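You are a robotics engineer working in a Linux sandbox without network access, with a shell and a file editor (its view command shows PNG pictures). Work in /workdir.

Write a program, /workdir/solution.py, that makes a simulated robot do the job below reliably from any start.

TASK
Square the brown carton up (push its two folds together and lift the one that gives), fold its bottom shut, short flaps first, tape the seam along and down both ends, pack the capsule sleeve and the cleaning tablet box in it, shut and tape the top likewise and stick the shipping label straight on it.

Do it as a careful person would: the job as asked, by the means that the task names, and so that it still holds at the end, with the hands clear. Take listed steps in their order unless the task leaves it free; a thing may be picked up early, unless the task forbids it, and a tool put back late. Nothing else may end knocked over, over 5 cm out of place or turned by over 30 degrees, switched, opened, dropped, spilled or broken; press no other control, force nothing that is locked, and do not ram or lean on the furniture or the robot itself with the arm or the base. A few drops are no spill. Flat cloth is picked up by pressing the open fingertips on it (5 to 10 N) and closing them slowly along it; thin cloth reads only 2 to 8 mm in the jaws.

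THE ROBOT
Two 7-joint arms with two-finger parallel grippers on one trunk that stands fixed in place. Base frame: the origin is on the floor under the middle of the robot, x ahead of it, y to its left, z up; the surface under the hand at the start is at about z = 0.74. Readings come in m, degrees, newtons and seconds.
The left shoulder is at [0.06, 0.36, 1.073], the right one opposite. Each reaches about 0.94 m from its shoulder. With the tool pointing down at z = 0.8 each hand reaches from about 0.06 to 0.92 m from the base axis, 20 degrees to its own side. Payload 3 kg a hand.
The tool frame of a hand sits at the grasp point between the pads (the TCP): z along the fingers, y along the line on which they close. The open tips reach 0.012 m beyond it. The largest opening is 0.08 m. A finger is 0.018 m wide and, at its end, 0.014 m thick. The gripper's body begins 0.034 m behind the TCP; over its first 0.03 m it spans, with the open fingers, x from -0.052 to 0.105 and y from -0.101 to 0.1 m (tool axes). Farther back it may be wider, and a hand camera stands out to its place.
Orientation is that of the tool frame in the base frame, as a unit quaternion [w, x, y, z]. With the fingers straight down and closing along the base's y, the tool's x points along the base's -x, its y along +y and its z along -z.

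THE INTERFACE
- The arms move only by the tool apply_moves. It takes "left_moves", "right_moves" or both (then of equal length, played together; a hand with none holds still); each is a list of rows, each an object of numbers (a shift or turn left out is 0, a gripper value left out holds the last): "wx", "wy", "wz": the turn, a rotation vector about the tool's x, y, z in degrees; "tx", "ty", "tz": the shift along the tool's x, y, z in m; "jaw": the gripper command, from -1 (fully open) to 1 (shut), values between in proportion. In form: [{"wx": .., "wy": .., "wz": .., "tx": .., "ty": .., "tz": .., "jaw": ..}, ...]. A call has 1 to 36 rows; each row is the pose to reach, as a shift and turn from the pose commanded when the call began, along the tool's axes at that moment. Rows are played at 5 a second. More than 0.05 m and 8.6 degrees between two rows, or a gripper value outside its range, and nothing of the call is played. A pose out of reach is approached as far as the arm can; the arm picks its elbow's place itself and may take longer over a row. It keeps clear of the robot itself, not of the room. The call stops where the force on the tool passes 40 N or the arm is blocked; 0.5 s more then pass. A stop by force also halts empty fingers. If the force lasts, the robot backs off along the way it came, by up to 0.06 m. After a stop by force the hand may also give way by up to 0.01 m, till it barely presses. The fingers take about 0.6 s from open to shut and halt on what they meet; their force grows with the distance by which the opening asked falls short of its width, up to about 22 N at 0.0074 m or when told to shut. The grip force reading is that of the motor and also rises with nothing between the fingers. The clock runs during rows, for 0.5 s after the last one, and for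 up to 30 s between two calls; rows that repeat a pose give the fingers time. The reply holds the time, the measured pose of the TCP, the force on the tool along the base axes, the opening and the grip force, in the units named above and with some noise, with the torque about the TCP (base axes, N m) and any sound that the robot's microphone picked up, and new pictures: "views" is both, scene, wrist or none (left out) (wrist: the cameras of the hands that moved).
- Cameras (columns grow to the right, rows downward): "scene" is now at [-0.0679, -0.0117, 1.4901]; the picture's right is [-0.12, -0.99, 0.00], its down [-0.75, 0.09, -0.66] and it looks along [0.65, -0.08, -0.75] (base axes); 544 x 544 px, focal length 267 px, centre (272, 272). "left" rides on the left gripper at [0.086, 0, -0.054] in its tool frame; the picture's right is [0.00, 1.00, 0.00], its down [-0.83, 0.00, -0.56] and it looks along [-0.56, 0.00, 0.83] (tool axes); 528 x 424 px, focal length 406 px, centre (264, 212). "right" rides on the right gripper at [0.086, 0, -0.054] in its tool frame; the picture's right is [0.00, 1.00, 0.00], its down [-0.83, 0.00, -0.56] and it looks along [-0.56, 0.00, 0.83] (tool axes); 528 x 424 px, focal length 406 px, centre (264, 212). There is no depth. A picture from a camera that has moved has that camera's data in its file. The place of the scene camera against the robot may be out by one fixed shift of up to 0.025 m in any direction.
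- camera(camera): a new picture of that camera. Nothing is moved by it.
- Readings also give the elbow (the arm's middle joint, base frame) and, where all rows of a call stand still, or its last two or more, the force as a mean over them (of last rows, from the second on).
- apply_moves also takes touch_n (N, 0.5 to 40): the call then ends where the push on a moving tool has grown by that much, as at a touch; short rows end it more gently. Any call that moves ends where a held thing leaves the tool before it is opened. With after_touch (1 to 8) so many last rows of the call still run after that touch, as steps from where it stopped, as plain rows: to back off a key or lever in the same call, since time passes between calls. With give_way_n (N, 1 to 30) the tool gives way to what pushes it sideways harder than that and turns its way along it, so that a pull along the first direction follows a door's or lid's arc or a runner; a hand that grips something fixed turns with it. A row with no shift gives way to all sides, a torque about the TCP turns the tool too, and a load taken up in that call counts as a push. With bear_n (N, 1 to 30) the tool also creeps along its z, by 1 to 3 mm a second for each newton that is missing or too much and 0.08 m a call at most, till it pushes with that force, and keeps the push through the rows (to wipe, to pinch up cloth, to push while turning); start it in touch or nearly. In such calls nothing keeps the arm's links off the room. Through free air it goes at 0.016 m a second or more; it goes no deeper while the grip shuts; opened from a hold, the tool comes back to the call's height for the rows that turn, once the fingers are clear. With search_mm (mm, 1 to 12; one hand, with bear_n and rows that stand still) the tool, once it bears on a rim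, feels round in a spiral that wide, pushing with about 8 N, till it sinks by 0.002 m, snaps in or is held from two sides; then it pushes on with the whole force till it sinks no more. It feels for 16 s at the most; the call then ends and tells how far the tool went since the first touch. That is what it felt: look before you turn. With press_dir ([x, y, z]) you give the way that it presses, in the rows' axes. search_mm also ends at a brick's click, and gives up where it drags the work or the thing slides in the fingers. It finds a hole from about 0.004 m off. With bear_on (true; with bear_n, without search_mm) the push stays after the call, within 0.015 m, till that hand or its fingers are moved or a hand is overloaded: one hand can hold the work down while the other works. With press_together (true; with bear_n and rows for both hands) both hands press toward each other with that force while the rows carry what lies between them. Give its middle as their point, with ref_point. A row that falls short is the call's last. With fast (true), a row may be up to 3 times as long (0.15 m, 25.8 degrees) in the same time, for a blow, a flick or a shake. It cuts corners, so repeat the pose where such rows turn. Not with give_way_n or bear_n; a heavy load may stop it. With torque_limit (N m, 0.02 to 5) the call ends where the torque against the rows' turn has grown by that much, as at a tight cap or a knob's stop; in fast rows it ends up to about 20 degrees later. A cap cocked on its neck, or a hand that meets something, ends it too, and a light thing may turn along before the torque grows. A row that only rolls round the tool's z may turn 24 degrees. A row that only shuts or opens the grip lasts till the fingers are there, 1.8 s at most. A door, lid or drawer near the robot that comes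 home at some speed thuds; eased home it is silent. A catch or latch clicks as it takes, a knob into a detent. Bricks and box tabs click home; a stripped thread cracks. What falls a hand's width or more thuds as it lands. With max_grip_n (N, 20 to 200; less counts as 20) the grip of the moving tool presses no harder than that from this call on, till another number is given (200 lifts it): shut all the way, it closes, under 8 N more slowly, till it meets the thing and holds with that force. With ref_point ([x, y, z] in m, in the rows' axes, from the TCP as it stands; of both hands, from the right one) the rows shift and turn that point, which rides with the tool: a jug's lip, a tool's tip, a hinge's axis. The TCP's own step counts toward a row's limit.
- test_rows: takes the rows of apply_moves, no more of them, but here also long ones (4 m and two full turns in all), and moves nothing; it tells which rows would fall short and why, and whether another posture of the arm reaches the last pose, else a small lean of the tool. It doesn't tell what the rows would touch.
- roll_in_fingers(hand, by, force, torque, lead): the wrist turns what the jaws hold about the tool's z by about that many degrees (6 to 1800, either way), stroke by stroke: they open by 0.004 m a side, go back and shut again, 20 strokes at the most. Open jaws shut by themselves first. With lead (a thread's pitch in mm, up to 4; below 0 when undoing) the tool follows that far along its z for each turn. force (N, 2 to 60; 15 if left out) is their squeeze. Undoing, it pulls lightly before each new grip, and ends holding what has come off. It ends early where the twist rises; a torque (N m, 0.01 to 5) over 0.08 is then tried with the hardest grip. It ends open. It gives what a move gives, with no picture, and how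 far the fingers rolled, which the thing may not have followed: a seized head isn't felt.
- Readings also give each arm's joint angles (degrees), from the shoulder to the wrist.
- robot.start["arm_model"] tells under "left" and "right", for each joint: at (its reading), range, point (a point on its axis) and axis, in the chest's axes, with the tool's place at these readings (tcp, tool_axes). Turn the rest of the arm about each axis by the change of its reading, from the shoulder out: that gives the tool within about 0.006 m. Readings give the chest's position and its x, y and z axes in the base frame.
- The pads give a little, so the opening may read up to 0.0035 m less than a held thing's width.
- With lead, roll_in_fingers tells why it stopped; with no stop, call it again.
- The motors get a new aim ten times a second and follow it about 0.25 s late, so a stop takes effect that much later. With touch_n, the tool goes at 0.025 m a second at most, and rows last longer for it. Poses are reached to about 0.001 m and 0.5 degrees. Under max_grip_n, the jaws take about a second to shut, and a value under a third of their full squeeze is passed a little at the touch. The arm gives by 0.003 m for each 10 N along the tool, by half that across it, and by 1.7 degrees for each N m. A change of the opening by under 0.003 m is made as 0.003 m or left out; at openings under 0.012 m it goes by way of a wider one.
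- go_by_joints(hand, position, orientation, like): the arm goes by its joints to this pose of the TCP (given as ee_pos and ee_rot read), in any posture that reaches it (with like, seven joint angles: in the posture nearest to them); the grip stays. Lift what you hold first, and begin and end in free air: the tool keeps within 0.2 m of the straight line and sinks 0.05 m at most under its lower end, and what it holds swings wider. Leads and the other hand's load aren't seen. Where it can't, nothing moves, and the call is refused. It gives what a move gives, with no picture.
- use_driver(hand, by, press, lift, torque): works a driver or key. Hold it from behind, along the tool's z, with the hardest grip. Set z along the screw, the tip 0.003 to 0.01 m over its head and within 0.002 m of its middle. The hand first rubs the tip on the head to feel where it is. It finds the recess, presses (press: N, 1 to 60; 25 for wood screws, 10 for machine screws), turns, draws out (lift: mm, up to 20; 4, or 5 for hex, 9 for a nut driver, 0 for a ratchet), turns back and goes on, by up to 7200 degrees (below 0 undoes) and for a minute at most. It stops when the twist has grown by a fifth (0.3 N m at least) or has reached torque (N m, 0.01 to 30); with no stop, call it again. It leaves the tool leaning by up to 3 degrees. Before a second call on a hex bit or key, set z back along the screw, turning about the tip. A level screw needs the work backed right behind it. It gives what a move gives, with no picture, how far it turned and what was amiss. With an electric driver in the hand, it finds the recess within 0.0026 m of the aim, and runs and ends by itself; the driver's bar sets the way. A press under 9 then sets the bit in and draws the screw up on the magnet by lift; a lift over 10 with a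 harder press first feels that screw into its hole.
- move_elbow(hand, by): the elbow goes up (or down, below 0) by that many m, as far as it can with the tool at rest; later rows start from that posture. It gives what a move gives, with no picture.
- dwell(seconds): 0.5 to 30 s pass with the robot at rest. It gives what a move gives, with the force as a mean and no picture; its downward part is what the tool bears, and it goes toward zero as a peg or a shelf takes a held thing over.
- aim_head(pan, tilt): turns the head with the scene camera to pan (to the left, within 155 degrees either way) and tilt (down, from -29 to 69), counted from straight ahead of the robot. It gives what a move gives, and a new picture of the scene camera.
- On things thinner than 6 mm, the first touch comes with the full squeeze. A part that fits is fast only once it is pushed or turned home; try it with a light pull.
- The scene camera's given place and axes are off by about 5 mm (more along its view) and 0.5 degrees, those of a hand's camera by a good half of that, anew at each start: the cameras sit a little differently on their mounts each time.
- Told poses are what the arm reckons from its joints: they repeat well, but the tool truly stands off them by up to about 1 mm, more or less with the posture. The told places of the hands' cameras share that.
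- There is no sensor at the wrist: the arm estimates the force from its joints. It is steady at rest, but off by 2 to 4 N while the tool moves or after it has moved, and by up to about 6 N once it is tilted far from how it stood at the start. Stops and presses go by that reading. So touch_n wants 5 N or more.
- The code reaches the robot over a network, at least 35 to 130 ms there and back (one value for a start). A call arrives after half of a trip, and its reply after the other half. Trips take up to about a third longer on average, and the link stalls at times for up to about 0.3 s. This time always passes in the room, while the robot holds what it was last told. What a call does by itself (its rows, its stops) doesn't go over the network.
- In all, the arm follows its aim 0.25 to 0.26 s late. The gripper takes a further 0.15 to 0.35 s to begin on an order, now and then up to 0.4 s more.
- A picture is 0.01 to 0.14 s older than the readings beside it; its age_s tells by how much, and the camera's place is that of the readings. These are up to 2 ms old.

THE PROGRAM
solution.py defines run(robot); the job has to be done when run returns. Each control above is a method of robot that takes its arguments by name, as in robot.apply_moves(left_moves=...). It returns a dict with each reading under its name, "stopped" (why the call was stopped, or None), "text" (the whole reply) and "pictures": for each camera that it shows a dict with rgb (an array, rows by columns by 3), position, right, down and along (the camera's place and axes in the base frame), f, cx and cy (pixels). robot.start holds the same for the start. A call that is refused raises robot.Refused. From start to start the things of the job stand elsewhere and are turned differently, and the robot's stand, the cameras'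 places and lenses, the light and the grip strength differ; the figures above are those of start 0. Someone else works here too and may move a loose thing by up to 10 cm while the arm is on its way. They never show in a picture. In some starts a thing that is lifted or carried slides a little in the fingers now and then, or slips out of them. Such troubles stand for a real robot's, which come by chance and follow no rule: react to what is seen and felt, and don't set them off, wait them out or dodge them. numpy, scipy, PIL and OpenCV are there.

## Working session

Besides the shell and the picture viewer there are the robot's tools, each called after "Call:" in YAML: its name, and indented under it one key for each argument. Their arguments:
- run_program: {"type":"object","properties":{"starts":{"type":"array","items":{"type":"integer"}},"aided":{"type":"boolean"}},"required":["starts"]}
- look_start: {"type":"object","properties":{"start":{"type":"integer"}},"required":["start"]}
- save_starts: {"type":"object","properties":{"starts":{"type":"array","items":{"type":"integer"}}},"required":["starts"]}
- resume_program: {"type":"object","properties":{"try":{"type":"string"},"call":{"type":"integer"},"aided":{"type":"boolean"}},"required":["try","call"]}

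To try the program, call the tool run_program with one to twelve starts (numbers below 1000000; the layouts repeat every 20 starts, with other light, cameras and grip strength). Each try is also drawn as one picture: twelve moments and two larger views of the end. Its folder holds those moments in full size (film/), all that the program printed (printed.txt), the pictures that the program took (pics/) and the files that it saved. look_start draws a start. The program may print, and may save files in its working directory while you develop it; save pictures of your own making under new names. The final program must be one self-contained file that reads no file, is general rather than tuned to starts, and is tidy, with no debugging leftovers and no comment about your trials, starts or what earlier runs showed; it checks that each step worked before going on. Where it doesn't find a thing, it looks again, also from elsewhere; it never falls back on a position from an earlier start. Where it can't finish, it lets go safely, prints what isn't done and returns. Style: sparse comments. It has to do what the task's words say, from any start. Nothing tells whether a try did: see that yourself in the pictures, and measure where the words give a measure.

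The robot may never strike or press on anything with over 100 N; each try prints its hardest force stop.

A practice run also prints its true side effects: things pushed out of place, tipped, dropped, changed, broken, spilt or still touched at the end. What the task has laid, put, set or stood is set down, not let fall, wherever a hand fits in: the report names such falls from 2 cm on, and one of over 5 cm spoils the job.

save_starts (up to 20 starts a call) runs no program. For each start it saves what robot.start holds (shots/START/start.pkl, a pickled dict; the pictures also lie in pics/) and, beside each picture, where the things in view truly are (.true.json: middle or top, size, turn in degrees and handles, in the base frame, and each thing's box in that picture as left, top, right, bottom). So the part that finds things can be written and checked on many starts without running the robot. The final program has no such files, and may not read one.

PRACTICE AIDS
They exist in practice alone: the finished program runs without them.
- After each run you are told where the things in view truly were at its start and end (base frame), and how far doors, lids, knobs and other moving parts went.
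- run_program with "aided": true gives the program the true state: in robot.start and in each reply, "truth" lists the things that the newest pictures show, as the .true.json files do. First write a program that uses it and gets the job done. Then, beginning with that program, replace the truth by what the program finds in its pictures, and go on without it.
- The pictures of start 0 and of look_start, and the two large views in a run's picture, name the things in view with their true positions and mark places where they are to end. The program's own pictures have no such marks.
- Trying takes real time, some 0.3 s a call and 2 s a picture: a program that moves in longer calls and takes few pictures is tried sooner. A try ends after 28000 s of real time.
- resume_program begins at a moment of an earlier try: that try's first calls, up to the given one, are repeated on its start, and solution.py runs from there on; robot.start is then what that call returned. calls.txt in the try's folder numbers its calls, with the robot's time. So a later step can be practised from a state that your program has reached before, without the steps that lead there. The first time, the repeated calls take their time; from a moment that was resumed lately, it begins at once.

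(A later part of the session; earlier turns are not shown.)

Call:
run_program:
  starts: [2008,2004,2001,2006,2013,2019]

```text
start 2008: the program ran to its end; ended at 924 s after 390 calls; force stops 1, the hardest at 44 N; side effects: tape gun on the floor; cleaning tablet box was let fall 2 cm into its place; picture: runs/124_start2008/film.png
truly, at the start (base frame, m): brown carton middle [0.406, 0.029, 0.742], turned -99.0 degrees; capsule sleeve middle [0.59, 0.075, 0.76], turned 122.0 degrees; brown carton inside top [0.362, 0.036, 0.813], turned -99.0 degrees; cleaning tablet box middle [0.684, -0.082, 0.757], turned 78.0 degrees; shipping label middle [0.585, 0.302, 0.815], turned -95.0 degrees; label feeder middle [0.611, 0.3, 0.777], turned -95.0 degrees; brown carton back top flap middle [0.47, -0.122, 0.751], turned to 0.0 degrees (shut 90.0, open 0.0); brown carton back wall middle [0.385, -0.109, 0.751], turned to 178.0 degrees (shut 90.0, open 0.0); brown carton front top flap middle [0.491, 0.016, 0.742], turned to 0.0 degrees (shut 90.0, open 0.0); brown carton left top flap middle [0.492, 0.046, 0.748], turned to 0.0 degrees (shut 90.0, open 0.0); red tape gun middle [0.546, -0.328, 0.769], turned 4.0 degrees; brown carton left wall middle [0.411, 0.059, 0.748], turned to 2.0 degrees (shut 90.0, open 0.0); long dark post middle [0.615, 0.505, 0.832], turned -90.0 degrees; brown carton back bottom flap middle [0.3, -0.096, 0.751], turned to 0.0 degrees (shut 90.0, open 0.0); brown carton left bottom flap middle [0.329, 0.071, 0.748], turned to 0.0 degrees (shut 90.0, open 0.0); brown carton front bottom flap middle [0.321, 0.042, 0.742], turned to 0.0 degrees (shut 90.0, open 0.0)
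truly, at the end (base frame, m): brown carton middle [0.488, -0.032, 0.792], turned -88.0 degrees; shipping label middle [0.585, 0.302, 0.815], turned -95.0 degrees; folded orange t-shirt middle [0.522, -0.535, 0.791], turned -90.0 degrees; folded orange t-shirt middle [0.522, -0.54, 0.771], turned -89.0 degrees; folded orange t-shirt middle [0.521, -0.533, 0.75], turned -91.0 degrees; long dark post middle [0.615, 0.505, 0.832], turned -90.0 degrees; label feeder middle [0.611, 0.3, 0.777], turned -95.0 degrees; brass thumb nut middle [0.535, 0.51, 0.75], turned -90.0 degrees; long dark post middle [0.615, 0.555, 0.832], turned -90.0 degrees; brown carton left top flap middle [0.414, 0.031, 0.841], turned to 86.3 degrees (shut 90.0, open 0.0); brown carton left wall middle [0.412, 0.066, 0.792], turned to 89.7 degrees (shut 90.0, open 0.0); brass thumb nut middle [0.535, 0.565, 0.75], turned -90.0 degrees; pale shelf middle [0.42, 0.62, 0.745], turned -90.0 degrees; brown carton right top flap middle [0.419, -0.102, 0.841], turned to 86.4 degrees (shut 90.0, open 0.0); short pale post middle [0.615, 0.605, 0.818], turned -90.0 degrees; brown carton back top flap middle [0.37, -0.037, 0.869], turned to 44.5 degrees (shut 90.0, open 0.0)
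truly, parts that move: brown carton back top flap turns from 90 (shut) to 0 (open) degrees: 0 at the start, -111.5 to 89.8 on the way, 44.5 at the end; brown carton back wall turns from 90 (shut) to 0 (open) degrees: 178 at the start, 47.8 to 178 on the way, 90.3 at the end; brown carton front top flap turns from 90 (shut) to 0 (open) degrees: 0 at the start, -111.2 to 89.3 on the way, 44.1 at the end; brown carton left top flap turns from 90 (shut) to 0 (open) degrees: 0 at the start, 0 to 133.7 on the way, 86.3 at the end; brown carton left wall turns from 90 (shut) to 0 (open) degrees: 2 at the start, 2 to 132.2 on the way, 89.7 at the end; brown carton back bottom flap turns from 90 (shut) to 0 (open) degrees: 0 at the start, 0 to 90.4 on the way, 90 at the end; brown carton left bottom flap turns from 90 (shut) to 0 (open) degrees: 0 at the start, 0 to 150.6 on the way, 89.7 at the end; brown carton front bottom flap turns from 90 (shut) to 0 (open) degrees: 0 at the start, 0 to 90.4 on the way, 90 at the end
Trouble in the step 'tape the top': the arm was stopped: stopped in row 22 (right hand): the held thing left the tool; the commanded pose is now the measured one
Trouble in the step 'tape the top': the tape gun wasn't found
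Trouble in the step 'tape the top': the tape gun wasn't found
Trouble in the step 'tape the top': the tape gun wasn't found
Trouble in the step 'tape the top': the tape gun wasn't found
Not done: tape the top; stick the label on

start 2004: the program ran to its end; ended at 1050 s after 422 calls; force stops 2, the hardest at 103 N; side effects: order sleeve broken; order sleeve was dropped, not set down; capsule sleeve was let fall 21 cm into its place; cleaning tablet box was let fall 3 cm into its place; picture: runs/124_start2004/film.png
truly, at the start (base frame, m): capsule sleeve middle [0.433, 0.242, 0.76], turned 18.0 degrees; brown carton inside top [0.365, -0.022, 0.813], turned -75.0 degrees; cleaning tablet box middle [0.658, -0.224, 0.757], turned -37.0 degrees; shipping label middle [0.601, 0.171, 0.815], turned -115.0 degrees; long dark post middle [0.615, 0.455, 0.832], turned -90.0 degrees; long dark post middle [0.615, 0.505, 0.832], turned -90.0 degrees; label feeder middle [0.624, 0.16, 0.777], turned -115.0 degrees; brass thumb nut middle [0.535, 0.46, 0.75], turned -90.0 degrees; red tape gun middle [0.567, -0.374, 0.769], turned -3.0 degrees; short pale post middle [0.615, 0.555, 0.818], turned -90.0 degrees; brass thumb nut middle [0.535, 0.515, 0.75], turned -90.0 degrees; post rack middle [0.615, 0.53, 0.758], turned -90.0 degrees; brown carton back top flap middle [0.528, -0.122, 0.751], turned to 0.0 degrees (shut 90.0, open 0.0); brown carton left top flap middle [0.48, 0.041, 0.748], turned to 0.0 degrees (shut 90.0, open 0.0); short pale post middle [0.615, 0.605, 0.818], turned -90.0 degrees; brown carton back wall middle [0.445, -0.145, 0.751], turned to 178.0 degrees (shut 90.0, open 0.0)
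truly, at the end (base frame, m): brown carton middle [0.484, -0.097, 0.792], turned -85.0 degrees; shipping label middle [0.437, -0.104, 0.845], turned 5.0 degrees; folded orange t-shirt middle [0.522, -0.585, 0.791], turned -90.0 degrees; long dark post middle [0.615, 0.455, 0.832], turned -90.0 degrees; folded orange t-shirt middle [0.522, -0.59, 0.771], turned -89.0 degrees; long dark post middle [0.615, 0.505, 0.832], turned -90.0 degrees; folded orange t-shirt middle [0.521, -0.583, 0.75], turned -91.0 degrees; brown carton right top flap middle [0.418, -0.17, 0.839], turned to 90.0 degrees (shut 90.0, open 0.0); brown carton right wall middle [0.421, -0.206, 0.792], turned to 89.4 degrees (shut 90.0, open 0.0); red tape gun middle [0.57, -0.375, 0.769], turned -2.0 degrees; pale shelf middle [0.42, 0.57, 0.745], turned -90.0 degrees; short pale post middle [0.615, 0.555, 0.818], turned -90.0 degrees; brown carton back top flap middle [0.376, -0.108, 0.843], turned to 90.3 degrees (shut 90.0, open 0.0); post rack middle [0.615, 0.53, 0.758], turned -90.0 degrees; short pale post middle [0.615, 0.605, 0.818], turned -90.0 degrees; brown carton front top flap middle [0.448, -0.1, 0.843], turned to 90.3 degrees (shut 90.0, open 0.0)
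truly, parts that move: brown carton back top flap turns from 90 (shut) to 0 (open) degrees: 0 at the start, -112 to 90.4 on the way, 90.3 at the end; brown carton left top flap turns from 90 (shut) to 0 (open) degrees: 0 at the start, 0 to 136.8 on the way, 90 at the end; brown carton back wall turns from 90 (shut) to 0 (open) degrees: 178 at the start, 47.1 to 178 on the way, 90.6 at the end; brown carton back bottom flap turns from 90 (shut) to 0 (open) degrees: 0 at the start, 0 to 90.4 on the way, 90 at the end; brown carton left wall turns from 90 (shut) to 0 (open) degrees: 2 at the start, 2 to 132.9 on the way, 89.4 at the end; brown carton left bottom flap turns from 90 (shut) to 0 (open) degrees: 0 at the start, 0 to 151.9 on the way, 89.7 at the end; brown carton front top flap turns from 90 (shut) to 0 (open) degrees: 0 at the start, -111.9 to 90.4 on the way, 90.3 at the end; brown carton right top flap turns from 90 (shut) to 0 (open) degrees: -0 at the start, -0.2 to 138.2 on the way, 90 at the end
Trouble in the step 'make room': the capsule sleeve slipped out
Trouble in the step 'stand it upright': the arm was stopped: stopped in row 4 (left hand): the force on the tool passed its limit at 103 N (the readings are from after the stop); the commanded pose is now the measured one
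Trouble in the step 'stand it upright': the arm was stopped: stopped in row 4 (left hand): the force on the tool passed its limit at 40 N (the readings are from after the stop); the commanded pose is now the measured one
The job is done.

start 2001: the program ran to its end; ended at 1097 s after 448 calls; force stops 0; side effects: cleaning tablet box was let fall 2 cm into its place; picture: runs/124_start2001/film.png
truly, at the start (base frame, m): capsule sleeve middle [0.601, 0.11, 0.76], turned -64.0 degrees; brown carton inside top [0.351, 0.055, 0.813], turned -68.0 degrees; cleaning tablet box middle [0.61, -0.183, 0.757], turned -57.0 degrees; shipping label middle [0.474, 0.31, 0.815], turned -96.0 degrees; long dark post middle [0.565, 0.455, 0.832], turned -90.0 degrees; long dark post middle [0.565, 0.505, 0.832], turned -90.0 degrees; label feeder middle [0.5, 0.307, 0.777], turned -96.0 degrees; leaflet middle [0.801, -0.138, 0.873], turned -97.0 degrees; short pale post middle [0.565, 0.555, 0.818], turned -90.0 degrees; brass thumb nut middle [0.485, 0.46, 0.75], turned -90.0 degrees; post rack middle [0.565, 0.53, 0.758], turned -90.0 degrees; brass thumb nut middle [0.485, 0.515, 0.75], turned -90.0 degrees; short pale post middle [0.565, 0.605, 0.818], turned -90.0 degrees; red tape gun middle [0.421, -0.337, 0.769], turned 2.0 degrees; brown carton back top flap middle [0.525, -0.025, 0.751], turned to 0.0 degrees (shut 90.0, open 0.0); brown carton left top flap middle [0.457, 0.131, 0.748], turned to 0.0 degrees (shut 90.0, open 0.0)
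truly, at the end (base frame, m): brown carton middle [0.492, -0.046, 0.792], turned -92.0 degrees; shipping label middle [0.447, -0.049, 0.845], turned -1.0 degrees; folded orange t-shirt middle [0.472, -0.585, 0.791], turned -90.0 degrees; long dark post middle [0.565, 0.455, 0.832], turned -90.0 degrees; label feeder middle [0.499, 0.308, 0.777], turned -96.0 degrees; red tape gun middle [0.423, -0.331, 0.769], turned 4.0 degrees; long dark post middle [0.565, 0.505, 0.832], turned -90.0 degrees; folded orange t-shirt middle [0.472, -0.59, 0.771], turned -89.0 degrees; brass thumb nut middle [0.485, 0.46, 0.75], turned -90.0 degrees; folded orange t-shirt middle [0.471, -0.583, 0.75], turned -91.0 degrees; brass thumb nut middle [0.485, 0.515, 0.75], turned -90.0 degrees; short pale post middle [0.565, 0.555, 0.818], turned -90.0 degrees; pale shelf middle [0.37, 0.57, 0.745], turned -90.0 degrees; post rack middle [0.565, 0.53, 0.758], turned -90.0 degrees; short pale post middle [0.565, 0.605, 0.818], turned -90.0 degrees; brown carton left top flap middle [0.422, 0.022, 0.839], turned to 90.0 degrees (shut 90.0, open 0.0)
truly, parts that move: brown carton back top flap turns from 90 (shut) to 0 (open) degrees: 0 at the start, -112.4 to 90.3 on the way, 90.3 at the end; brown carton left top flap turns from 90 (shut) to 0 (open) degrees: 0 at the start, 0 to 136 on the way, 90 at the end; brown carton left wall turns from 90 (shut) to 0 (open) degrees: 2 at the start, 2 to 132.3 on the way, 89.8 at the end; brown carton left bottom flap turns from 90 (shut) to 0 (open) degrees: 0 at the start, 0 to 151.4 on the way, 89.7 at the end; brown carton front bottom flap turns from 90 (shut) to 0 (open) degrees: 0 at the start, 0 to 90.4 on the way, 90 at the end; brown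 carton right bottom flap turns from 90 (shut) to 0 (open) degrees: -0 at the start, -0 to 92.3 on the way, 89.8 at the end; brown carton back bottom flap turns from 90 (shut) to 0 (open) degrees: 0 at the start, 0 to 90.4 on the way, 90 at the end; brown carton right wall turns from 90 (shut) to 0 (open) degrees: 2 at the start, 2 to 132.3 on the way, 89.8 at the end
Trouble in the step 'tape the top': the tape doesn't run down both ends
The job is done.

start 2006: the program ran to its end; ended at 524 s after 248 calls; force stops 0; side effects: none; picture: runs/124_start2006/film.png
truly, at the start (base frame, m): brown carton middle [0.398, -0.096, 0.742], turned -105.0 degrees; capsule sleeve middle [0.608, -0.056, 0.76], turned 70.0 degrees; brown carton inside top [0.355, -0.084, 0.813], turned -105.0 degrees; cleaning tablet box middle [0.575, -0.263, 0.757], turned -141.0 degrees; shipping label middle [0.416, 0.271, 0.815], turned -129.0 degrees; brown carton back top flap middle [0.444, -0.254, 0.751], turned to 0.0 degrees (shut 90.0, open 0.0); label feeder middle [0.437, 0.255, 0.777], turned -129.0 degrees; red tape gun middle [0.584, -0.427, 0.769], turned 0.0 degrees; brown carton back wall middle [0.361, -0.231, 0.751], turned to 178.0 degrees (shut 90.0, open 0.0); brown carton front top flap middle [0.481, -0.119, 0.742], turned to 0.0 degrees (shut 90.0, open 0.0); brown carton left top flap middle [0.485, -0.089, 0.748], turned to 0.0 degrees (shut 90.0, open 0.0); long dark post middle [0.565, 0.405, 0.832], turned -90.0 degrees; brown carton left wall middle [0.406, -0.067, 0.748], turned to 2.0 degrees (shut 90.0, open 0.0); brown carton back bottom flap middle [0.277, -0.208, 0.751], turned to 0.0 degrees (shut 90.0, open 0.0);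 brown carton left bottom flap middle [0.326, -0.045, 0.748], turned to 0.0 degrees (shut 90.0, open 0.0); leaflet middle [0.81, -0.038, 0.873], turned -94.0 degrees
truly, at the end (base frame, m): brown carton middle [0.356, -0.122, 0.861], turned -88.0 degrees; capsule sleeve middle [0.602, 0.24, 0.76], turned 30.0 degrees; brown carton inside top [0.428, -0.12, 0.906], turned -88.0 degrees; cleaning tablet box middle [0.342, -0.439, 0.757], turned -150.0 degrees; shipping label middle [0.416, 0.271, 0.815], turned -129.0 degrees; long dark post middle [0.565, 0.405, 0.832], turned -90.0 degrees; label feeder middle [0.437, 0.255, 0.777], turned -129.0 degrees; long dark post middle [0.565, 0.455, 0.832], turned -90.0 degrees; brown carton right wall middle [0.431, -0.225, 0.861], turned to 87.2 degrees (shut 90.0, open 0.0); brown carton right bottom flap middle [0.432, -0.189, 0.908], turned to 89.7 degrees (shut 90.0, open 0.0); folded orange t-shirt middle [0.472, -0.635, 0.791], turned -90.0 degrees; brass thumb nut middle [0.485, 0.41, 0.75], turned -90.0 degrees; short pale post middle [0.565, 0.505, 0.818], turned -90.0 degrees; brass thumb nut middle [0.485, 0.465, 0.75], turned -90.0 degrees; folded orange t-shirt middle [0.472, -0.64, 0.771], turned -89.0 degrees; pale shelf middle [0.37, 0.52, 0.745], turned -90.0 degrees
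truly, parts that move: brown carton back top flap turns from 90 (shut) to 0 (open) degrees: 0 at the start, 0 to 1.9 on the way, 0.5 at the end; brown carton back wall turns from 90 (shut) to 0 (open) degrees: 178 at the start, 48.1 to 178 on the way, 92.8 at the end; brown carton front top flap turns from 90 (shut) to 0 (open) degrees: 0 at the start, -0.2 to 1.1 on the way, 1.1 at the end; brown carton left top flap turns from 90 (shut) to 0 (open) degrees: 0 at the start, -0.4 to 0 on the way, -0.4 at the end; brown carton left wall turns from 90 (shut) to 0 (open) degrees: 2 at the start, 2 to 131.9 on the way, 87.2 at the end; brown carton back bottom flap turns from 90 (shut) to 0 (open) degrees: 0 at the start, 0 to 90.3 on the way, 53.2 at the end; brown carton left bottom flap turns from 90 (shut) to 0 (open) degrees: 0 at the start, 0 to 151.3 on the way, 91.7 at the end; brown carton front bottom flap turns from 90 (shut) to 0 (open) degrees: 0 at the start, 0 to 90.3 on the way, 53.2 at the end
Trouble in the step 'tape the bottom': the arm was stopped: stopped in row 25 (right hand): the held thing left the tool; the commanded pose is now the measured one
Trouble in the step 'tape the bottom': the tape gun doesn't look as it should
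Trouble in the step 'tape the bottom': the tape gun doesn't look as it should
Trouble in the step 'tape the bottom': the tape gun wasn't found
Trouble in the step 'tape the bottom': the tape gun doesn't look as it should
Not done: tape the bottom; lay the carton on its side; stand it upright; spread the top's long flaps; pack the capsule sleeve; pack the tablet box; fold the top's short flaps; fold the top's long flaps; tape the top; stick the label on

start 2013: the program ran to its end; ended at 916 s after 349 calls; force stops 0; side effects: capsule sleeve was let fall 2 cm into its place; cleaning tablet box was let fall 3 cm into its place; picture: runs/124_start2013/film.png
truly, at the start (base frame, m): capsule sleeve middle [0.613, -0.055, 0.76], turned -119.0 degrees; brown carton inside top [0.347, -0.037, 0.813], turned -100.0 degrees; cleaning tablet box middle [0.622, -0.233, 0.757], turned -96.0 degrees; shipping label middle [0.516, 0.185, 0.815], turned -80.0 degrees; long dark post middle [0.565, 0.355, 0.832], turned -90.0 degrees; long dark post middle [0.565, 0.405, 0.832], turned -90.0 degrees; label feeder middle [0.542, 0.19, 0.777], turned -80.0 degrees; brown carton back top flap middle [0.451, -0.198, 0.751], turned to 0.0 degrees (shut 90.0, open 0.0); red tape gun middle [0.429, -0.45, 0.769], turned 16.0 degrees; short pale post middle [0.565, 0.455, 0.818], turned -90.0 degrees; brass thumb nut middle [0.485, 0.36, 0.75], turned -90.0 degrees; brown carton back wall middle [0.366, -0.182, 0.751], turned to 178.0 degrees (shut 90.0, open 0.0); post rack middle [0.565, 0.43, 0.758], turned -90.0 degrees; brass thumb nut middle [0.485, 0.415, 0.75], turned -90.0 degrees; short pale post middle [0.565, 0.505, 0.818], turned -90.0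 degrees; brown carton front top flap middle [0.476, -0.06, 0.742], turned to 0.0 degrees (shut 90.0, open 0.0)
truly, at the end (base frame, m): brown carton middle [0.514, -0.116, 0.792], turned -90.0 degrees; shipping label middle [0.471, -0.112, 0.845], turned 1.0 degrees; long dark post middle [0.565, 0.355, 0.832], turned -90.0 degrees; long dark post middle [0.565, 0.405, 0.832], turned -90.0 degrees; red tape gun middle [0.431, -0.448, 0.769], turned 17.0 degrees; short pale post middle [0.565, 0.455, 0.818], turned -90.0 degrees; brass thumb nut middle [0.485, 0.36, 0.75], turned -90.0 degrees; brass thumb nut middle [0.485, 0.415, 0.75], turned -90.0 degrees; pale shelf middle [0.37, 0.47, 0.745], turned -90.0 degrees; short pale post middle [0.565, 0.505, 0.818], turned -90.0 degrees; brown carton right top flap middle [0.442, -0.182, 0.839], turned to 90.0 degrees (shut 90.0, open 0.0); folded orange t-shirt middle [0.471, -0.685, 0.791], turned -90.0 degrees; post rack middle [0.565, 0.43, 0.758], turned -90.0 degrees; brown carton right wall middle [0.442, -0.218, 0.792], turned to 89.8 degrees (shut 90.0, open 0.0); label feeder middle [0.542, 0.19, 0.777], turned -80.0 degrees; steel collar middle [0.485, 0.525, 0.744], turned -90.0 degrees
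truly, parts that move: brown carton back top flap turns from 90 (shut) to 0 (open) degrees: 0 at the start, -111.8 to 90.3 on the way, 90.3 at the end; brown carton back wall turns from 90 (shut) to 0 (open) degrees: 178 at the start, 47.5 to 178 on the way, 90.2 at the end; brown carton front top flap turns from 90 (shut) to 0 (open) degrees: 0 at the start, -111.5 to 90.3 on the way, 90.3 at the end; brown carton back bottom flap turns from 90 (shut) to 0 (open) degrees: 0 at the start, 0 to 90.4 on the way, 90 at the end; brown carton left top flap turns from 90 (shut) to 0 (open) degrees: 0 at the start, 0 to 135.9 on the way, 90 at the end; brown carton left wall turns from 90 (shut) to 0 (open) degrees: 2 at the start, 2 to 132.5 on the way, 89.8 at the end; brown carton right top flap turns from 90 (shut) to 0 (open) degrees: -0 at the start, -0.6 to 90 on the way, 90 at the end; brown carton left bottom flap turns from 90 (shut) to 0 (open) degrees: 0 at the start, 0 to 151.2 on the way, 89.7 at the end
The job is done.

start 2019: the program ran to its end; ended at 1020 s after 443 calls; force stops 0; side effects: none; picture: runs/124_start2019/film.png
truly, at the start (base frame, m): brown carton middle [0.487, 0.054, 0.742], turned -67.0 degrees; capsule sleeve middle [0.706, 0.147, 0.76], turned -70.0 degrees; brown carton inside top [0.446, 0.037, 0.813], turned -67.0 degrees; cleaning tablet box middle [0.697, -0.166, 0.757], turned 49.0 degrees; shipping label middle [0.539, 0.261, 0.815], turned -57.0 degrees; label feeder middle [0.561, 0.275, 0.777], turned -57.0 degrees; brown carton back bottom flap middle [0.463, -0.108, 0.751], turned to 0.0 degrees (shut 90.0, open 0.0); brown carton back wall middle [0.542, -0.074, 0.751], turned to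 178.0 degrees (shut 90.0, open 0.0); red tape gun middle [0.576, -0.333, 0.769], turned 3.0 degrees; long dark post middle [0.665, 0.505, 0.832], turned -90.0 degrees; brown carton back top flap middle [0.622, -0.04, 0.751], turned to 0.0 degrees (shut 90.0, open 0.0); brown carton front bottom flap middle [0.408, 0.02, 0.742], turned to 0.0 degrees (shut 90.0, open 0.0); brown carton left top flap middle [0.551, 0.115, 0.748], turned to 0.0 degrees (shut 90.0, open 0.0); long dark post middle [0.665, 0.555, 0.832], turned -90.0 degrees; brown carton left bottom flap middle [0.4, 0.049, 0.748], turned to 0.0 degrees (shut 90.0, open 0.0); brass thumb nut middle [0.585, 0.51, 0.75], turned -90.0 degrees
truly, at the end (base frame, m): brown carton middle [0.496, -0.067, 0.792], turned -91.0 degrees; shipping label middle [0.539, 0.261, 0.815], turned -57.0 degrees; folded orange t-shirt middle [0.567, -0.528, 0.791], turned -97.0 degrees; label feeder middle [0.561, 0.275, 0.777], turned -57.0 degrees; folded orange t-shirt middle [0.57, -0.544, 0.771], turned -92.0 degrees; folded orange t-shirt middle [0.569, -0.546, 0.75], turned -95.0 degrees; brown carton right top flap middle [0.423, -0.132, 0.841], turned to 86.3 degrees (shut 90.0, open 0.0); brown carton right wall middle [0.423, -0.168, 0.792], turned to 89.8 degrees (shut 90.0, open 0.0); brass thumb nut middle [0.585, 0.51, 0.75], turned -90.0 degrees; long dark post middle [0.665, 0.555, 0.832], turned -90.0 degrees; pale shelf middle [0.47, 0.62, 0.745], turned -90.0 degrees; brown carton left top flap middle [0.425, 0.001, 0.841], turned to 86.3 degrees (shut 90.0, open 0.0); red tape gun middle [0.657, -0.405, 0.769], turned -3.0 degrees; brass thumb nut middle [0.585, 0.565, 0.75], turned -90.0 degrees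; brown carton back top flap middle [0.377, -0.065, 0.868], turned to 44.7 degrees (shut 90.0, open 0.0); brown carton front top flap middle [0.471, -0.066, 0.868], turned to 45.2 degrees (shut 90.0, open 0.0)
truly, parts that move: brown carton back bottom flap turns from 90 (shut) to 0 (open) degrees: 0 at the start, 0 to 90.4 on the way, 90 at the end; brown carton back wall turns from 90 (shut) to 0 (open) degrees: 178 at the start, 48.1 to 178 on the way, 90.2 at the end; brown carton back top flap turns from 90 (shut) to 0 (open) degrees: 0 at the start, -111.8 to 90 on the way, 44.7 at the end; brown carton front bottom flap turns from 90 (shut) to 0 (open) degrees: 0 at the start, 0 to 90.4 on the way, 90 at the end; brown carton left top flap turns from 90 (shut) to 0 (open) degrees: 0 at the start, 0 to 135.8 on the way, 86.3 at the end; brown carton left bottom flap turns from 90 (shut) to 0 (open) degrees: 0 at the start, 0 to 151.3 on the way, 89.7 at the end; brown carton left wall turns from 90 (shut) to 0 (open) degrees: 2 at the start, 2 to 131.9 on the way, 89.8 at the end; brown carton front top flap turns from 90 (shut) to 0 (open) degrees: 0 at the start, -110.2 to 90 on the way, 45.2 at the end
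Trouble in the step 'tape the top': the arm was stopped: stopped in row 9 (right hand): the held thing left the tool; the commanded pose is now the measured one
Trouble in the step 'tape the top': the hand doesn't get down to the tape gun
Trouble in the step 'tape the top': the hand doesn't get down to the tape gun
Trouble in the step 'tape the top': the hand doesn't get down to the tape gun
Trouble in the step 'tape the top': the hand doesn't get down to the tape gun
Not done: tape the top; stick the label on
```

View /workdir/runs/124_start2004/film.png

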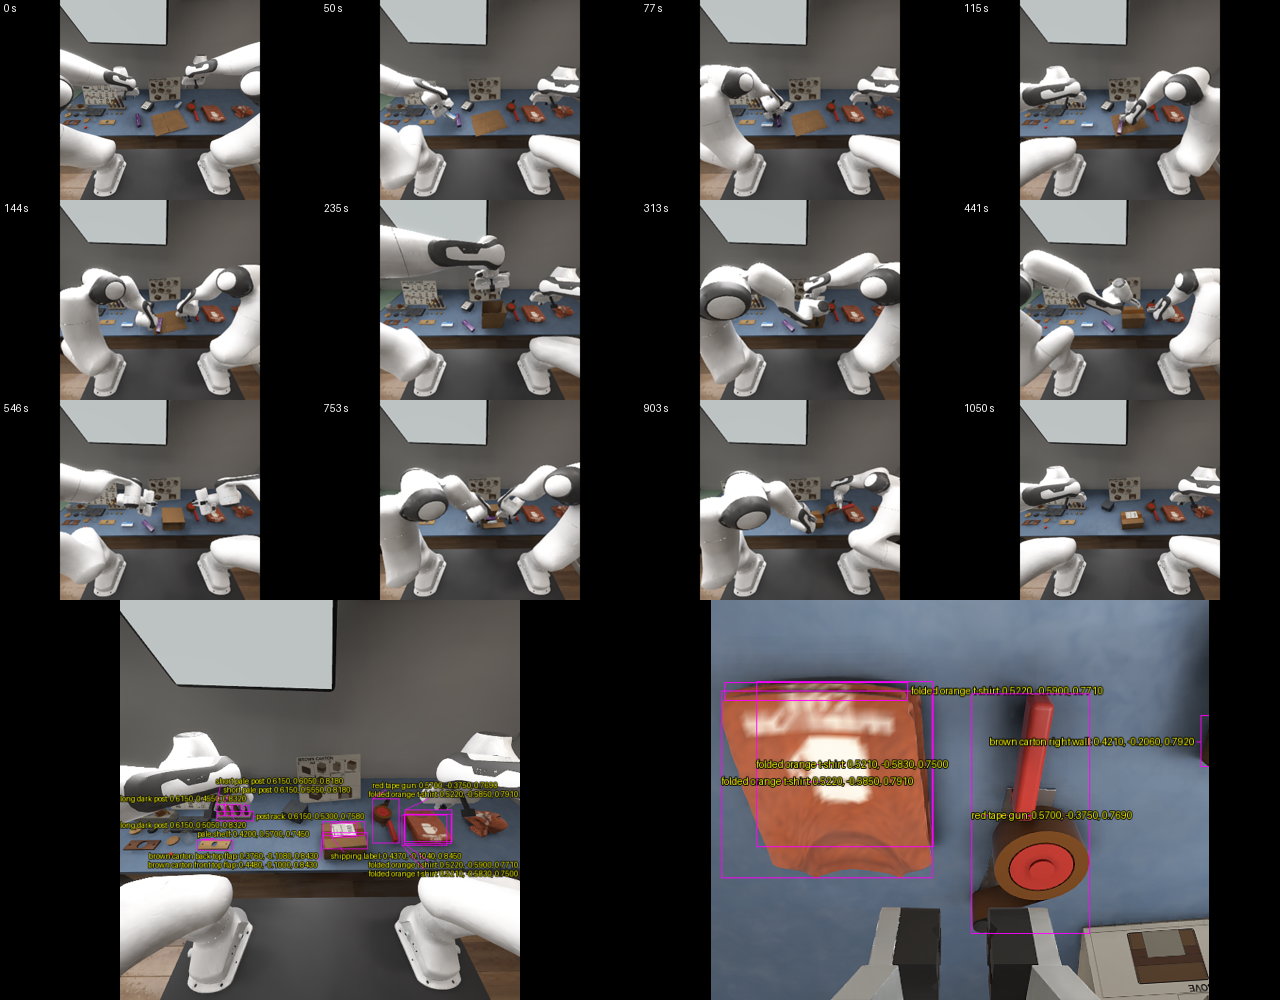

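View /workdir/runs/124_start2006/film.png

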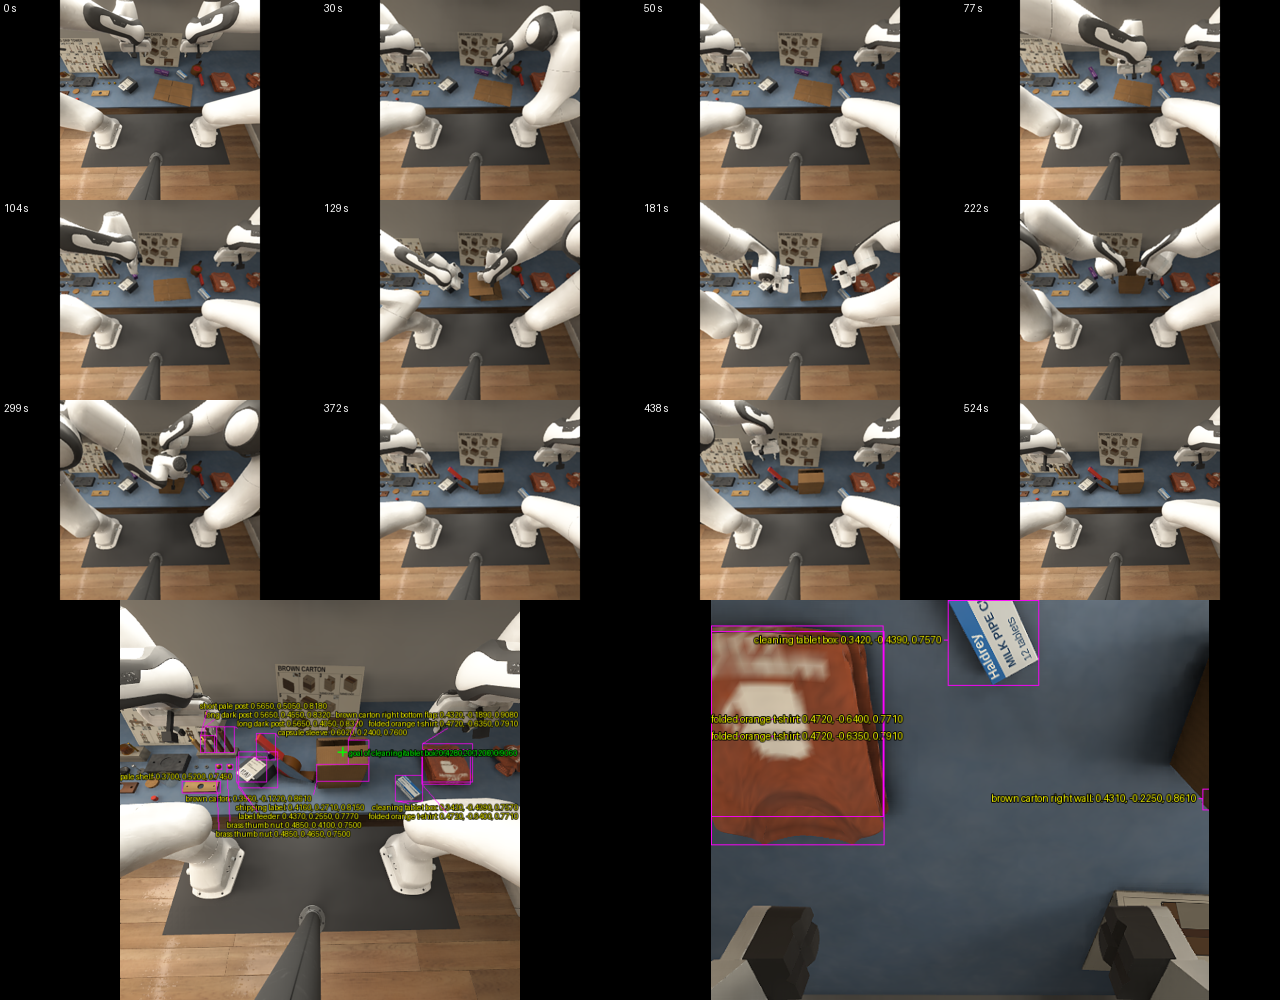

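View /workdir/runs/124_start2019/film.png

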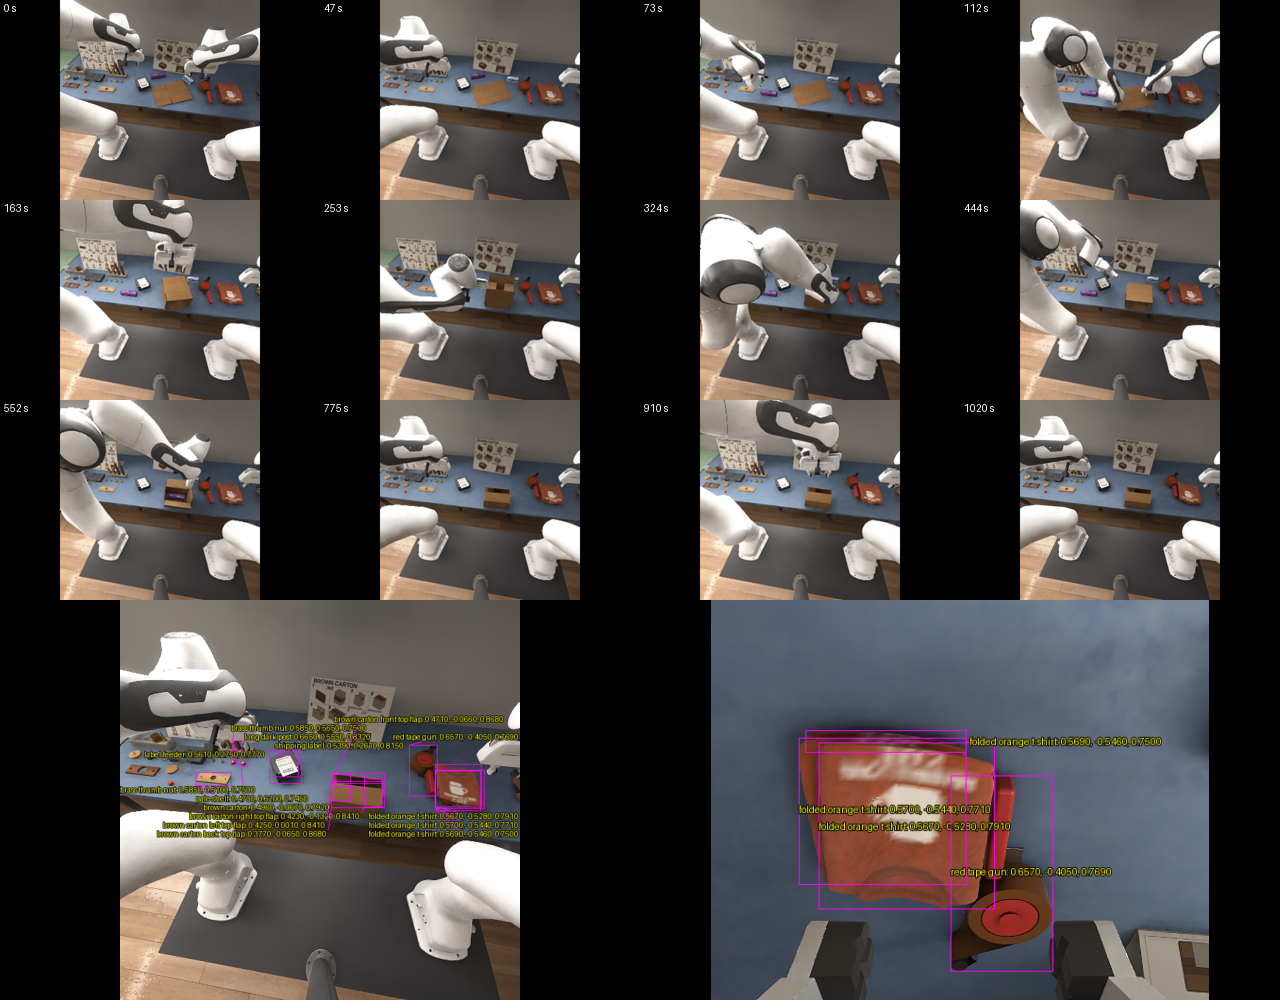

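```bash
cd /workdir
ls runs/124_start2004 runs/124_start2004/film; head -5 runs/124_start2004/calls.txt | cut -c1-200; cat src/z_dev.py
```

```text
runs/124_start2004:
calls.txt
film
film.png
pics
printed.txt
solution.py

runs/124_start2004/film:
00_0s.png
01_50s.png
02_77s.png
03_115s.png
04_144s.png
05_235s.png
06_313s.png
07_441s.png
08_546s.png
09_753s.png
10_903s.png
11_1050s.png
1 2.6 s apply_moves
2 4.7 s apply_moves
3 6.7 s apply_moves
4 6.8 s camera
5 6.9 s camera
import base64, pickle, sys, traceback, zlib
np.set_printoptions(precision=3, suppress=True, linewidth=200)
#STATE
LOG = open("log.txt", "w", buffering=1)
VERBOSE = FIRST > 0


def log(*a, loud=False):
    print(*a, file=LOG)
    if loud or VERBOSE:
        print(*a)


WATCH = {"capsule sleeve": "cap", "cleaning tablet box": "tab", "red tape gun": "gun", "label feeder": "feeder", "brown carton": "carton"}


class Spy:
    def __init__(self, robot):
        self.r, self.start, self.Refused, self.n, self.T, self.t = robot, robot.start, robot.Refused, CALL0, {}, 0
        self.last, self.seen, self.inhand = robot.start, {}, {}

    def watch(self, reply):
        for t in reply.get("truth", []):
            n = WATCH.get(t["name"])
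            if n is None:
                continue
            c = V(*t["centre"])
            poses = {}
            for h in HANDS:
                w, x, y, z = self.last[h + "_ee_rot"]
                poses[h] = V(*self.last[h + "_ee_pos"]), Rotation.from_quat([x, y, z, w]).as_matrix()
            h = min(HANDS, key=lambda h: np.linalg.norm(poses[h][0] - c))
            d = np.linalg.norm(poses[h][0] - c)
            holder = [k for k, v in self.job.held.items() if v[0][:3] == n or v[0] == GUN and n == "gun"]
            if holder:
                rel = poses[holder[0]][1].T @ (c - poses[holder[0]][0])
                if n in self.inhand and np.linalg.norm(rel - self.inhand[n]) > 0.004:
                    log("  SLID", self.n, n, (1000 * self.inhand[n]).round(), (1000 * rel).round(), t["yaw"], t.get("tilt"), loud=np.linalg.norm(rel - self.inhand[n]) > 0.008 and not (n != 'gun' and poses[holder[0]][0][2] < 0.83 and self.t > 400))
                    self.inhand[n] = rel
                self.inhand.setdefault(n, rel)
            else:
                if n in self.seen and n not in self.inhand and np.linalg.norm(c - self.seen[n][0]) > 0.015 and (n != "carton" or min(d, self.seen[n][1]) > 0.19):
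                    log("  MOVED", n, "calls", self.seen[n][2], self.n, "t%.0f" % self.t, self.seen[n][0], c, "tcp %.2f>%.2f" % (self.seen[n][1], d), loud=n != "carton" or self.n - self.seen[n][2] < 3)
                self.inhand.pop(n, None)
            self.seen[n] = c, d, self.n

    def __getattr__(self, name):
        def call(**kw):
            before = self.last
            try:
                reply = getattr(self.r, name)(**kw)
            except self.Refused as e:
                log("  ! refused", name, kw.get("hand"), str(e)[:150], loud=name != "go_by_joints")
                raise
            self.n += 1
            self.t = reply.get("time_s", self.t)
            if "time_s" in reply:
                self.last = reply
            for line in reply["text"].split("\n"):
                if "short" in line or "leant" in line or ("heard" in line and "rip" not in line and "snap" not in line) or "stopped in" in line:
                    log("  !", self.n, line[:200 if "short" in line else 100], loud="as much as was asked" not in line)
            if name == "go_by_joints":
                h = kw["hand"]
                arm, q0, q1 = self.job.bot.arms[h], *(np.radians(r[h + "_joint angles"]) for r in (before, reply))
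                poses = [arm.forward(q0 + (q1 - q0) * k)[:2] for k in np.linspace(0, 1, 15)]
                tops = np.array([p - r[:, 2] * d for p, r in poses for d in (0.21, 0.255)])
                lamp = np.maximum(1.39 - tops[:, 2], 0.57 - 0.47 * (tops[:, 2] - 1.39) - tops[:, 0])[tops[:, 1] > -0.25]
                print("  J", self.n, h[0], *np.degrees(q0).round().astype(int), ">", *np.degrees(q1).round().astype(int), "low %.2f lamp %.2f" % (hand_points(poses)[:, 2].min(), lamp.min(initial=1) - 0.05), file=LOG)
            self.T = {t["name"].replace("brown carton ", ""): t for t in reply.get("truth", [])} or self.T
            self.watch(reply)
            return reply
        return call


def true_place(T, name):
    if name in SIZE:
        t = T.get("capsule sleeve" if name == SLEEVE else "cleaning tablet box")
        return t and V(*t["centre"][:2], t["yaw"])
    if name == LABEL:
        t = T.get("shipping label")
        return t and V(*t["centre"][:2], t["yaw"] + 90)
    if name == GUN:
        t = T.get("red tape gun")
        return t and V(*t["handles"][0][:2], t["yaw"])
    w = T.get("back wall")
    if w and w["now"] > 170:
        a = wrap(np.degrees(np.arctan2(w["axis"][1], w["axis"][0])), 180)
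        return V(*(V(*w["centre"]) + rot(Z, a) @ V(0, 0.07, 0))[:2], a)
    for a, c, turn in (("left", "right", 0), ("back", "front", 90)):
        for end in ("bottom", "top"):
            if f"{a} {end} flap" in T and f"{c} {end} flap" in T:
                p, q = (np.array(T[f"{n} {end} flap"]["pivot"]) for n in (a, c))
                if abs(p[2] - q[2]) < 0.02 and p[2] > 0.825:
                    return V(*(p + q)[:2] / 2, np.degrees(np.arctan2(*(p - q)[1::-1])) - 90 + turn)
    if w and abs(w["axis"][2]) < 0.3:
        return V(*w["centre"][:2], np.degrees(np.arctan2(w["axis"][1], w["axis"][0])))


def short(v):
    if isinstance(v, (np.ndarray, tuple, list)):
        v = np.asarray(v, float)
        return str(v.round().astype(int) if abs(v).max() > 1.2 and not isinstance(v, tuple) else v.round(3)).replace("  ", " ")
    return "%.4f" % v if isinstance(v, (float, np.floating)) else str(v)[:40]


def note(self, tag, *a):
    T = self.robot.T
    if tag in SHAPES:
        p = true_place(T, tag)
        err = "?" if p is None else "%.0f %.0f %.1f" % (*(a[0] - [*p, *a[0][3:]])[:2] * 1000, wrap(a[0][2] - p[2], 180))
        fl = " ".join(f"{n[0]}{n.split()[1][0]}{t['now']:.0f}" for n, t in sorted(T.items()) if "now" in t and n[0] in "bl") if tag == CARTON else ""
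        log(" ", tag[:3], "%.3f %.3f" % tuple(a[0][:2]), a[0][2:].round(1), "m%.2f" % a[1], "err", err, fl, loud=a[1] < 0.65)
    elif tag == "peek":
        out = []
        for h in HANDS:
            v = View(self.picture(h), self.lenses[h], self.edge, self.bot.gap(h))
            if a[0]:
                f, m = v.fit(CARTON, lambda: a[0], [self.places[CARTON]], (0.006, 0.006, 3), 4, whole=False)
                out += [short((f - self.places[CARTON]) * (1000, 1000, 1)), "%.2f" % m]
        log("  peek", self.robot.n, *out)
    elif tag == "trouble":
        log("  TROUBLE c%d" % self.robot.n, [f.name for f in traceback.extract_tb(sys.exc_info()[2])][1:], loud=True)
        log([(self.bot.pose(h)[0], self.bot.last[h + "_joint angles"]) for h in HANDS])
        self.picture("scene")
    else:
        log(" ", tag, *map(short, a))


Job.note = note


def run(robot):
    spy = Spy(robot)
    state = pickle.loads(zlib.decompress(base64.b64decode(STATE))) if STATE else None
    if state:
        spy.start = {**robot.start, **state["start"]}
    job = spy.job = Job(spy)
    if state:
        job.__dict__.update(state["job"])
        job.bot.aim = state["aim"]
        job.__dict__.pop("gun_rest", None)
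        job.shapes = job.shapes or {CARTON: box_shape(UPRIGHT if FIRST > 8 else UPSIDE_DOWN, 85, 48)}
        job.seen = type("Blind", (), {"holds": lambda *a: False})()
        for c in HANDS:
            d = state["lenses"][c]
            job.lenses[c].__dict__.update(d if isinstance(d, dict) else {"tint": d[0], "shift": d[1]})

    def save(k):
        pickle.dump({"call": spy.n, "start": {n: spy.start[n] for n in ("arm_model", "chest position")}, "aim": job.bot.aim,
                     "lenses": {c: l.__dict__ for c, l in job.lenses.items()},
                     "job": {n: v for n, v in job.__dict__.items() if n not in ("robot", "bot", "lenses", "seen")}}, open(f"state{k}.pkl", "wb"))

    plan = job.steps()
    for k in range(FIRST, min(LAST, len(plan))):
        save(k)
        log(k, plan[k].what[:24], "t%.0f c%d" % (spy.t, spy.n))
        if not job.carry_out(plan[max(0, k - 1)], plan[k]):
            log("GAVE UP", k, loud=True)
            break
        if k == 1:
            log("  edge %.3f" % job.edge, "bench", job.bench, "flat", job.choose_flat(*SIZE))
    else:
        save(k + 1)
        log("END", k + 1, loud=True)
    if LAST >= len(plan):
        job.withdraw()
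```

```bash
cd /workdir && cp solution.py final_v2.py && cp -r src src_ctx14a && ./mkdev.py 0 16 && for s in 2008 2006 2019 2004; do echo $s; grep -n "" runs/124_start$s/calls.txt | awk '{print $2,$4}' | sed -n '1p;$p'; ls runs/124_start$s/pics | wc -l; done; cat mkdev.py x.sh
```

```text
2008
2.4 apply_moves
923.9 apply_moves
150
2006
2.0 apply_moves
524.3 apply_moves
138
2019
2.4 apply_moves
1019.7 apply_moves
148
2004
2.6 apply_moves
1049.5 apply_moves
118
#!/usr/bin/env python
# mkdev.py FIRST LAST [run folder prefix]
import os,sys,glob,pickle,zlib,base64
first,last=int(sys.argv[1]),int(sys.argv[2]); state=''; call=0
if len(sys.argv)>3:
    d=glob.glob(f'/workdir/runs/{sys.argv[3]}*')[0]; raw=open(glob.glob(f'{d}/**/state{first}.pkl',recursive=True)[0],'rb').read()
    state=base64.b64encode(zlib.compress(raw)).decode(); call=pickle.loads(raw)['call']; print(d.split('/')[-1],'call',call)
s=''.join(open(f).read() for f in sorted(glob.glob('/workdir/src/[a-f]_*.py')))+open('/workdir/src/z_dev.py').read().replace('#STATE',f'FIRST, LAST, CALL0, TRIES, STATE = {first}, {last}, {call}, {os.environ.get("TRIES", 2)}, "{state}"')
open('/workdir/solution.py','w').write(s); compile(s,'s','exec')
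#!/bin/bash
# x.sh file [FIRST prefix]: dev build + experiment file (redefines run or Job methods)
/workdir/mkdev.py ${2:-0} ${3:-17} $4 && cat $1 >> /workdir/solution.py && python -m py_compile /workdir/solution.py
```

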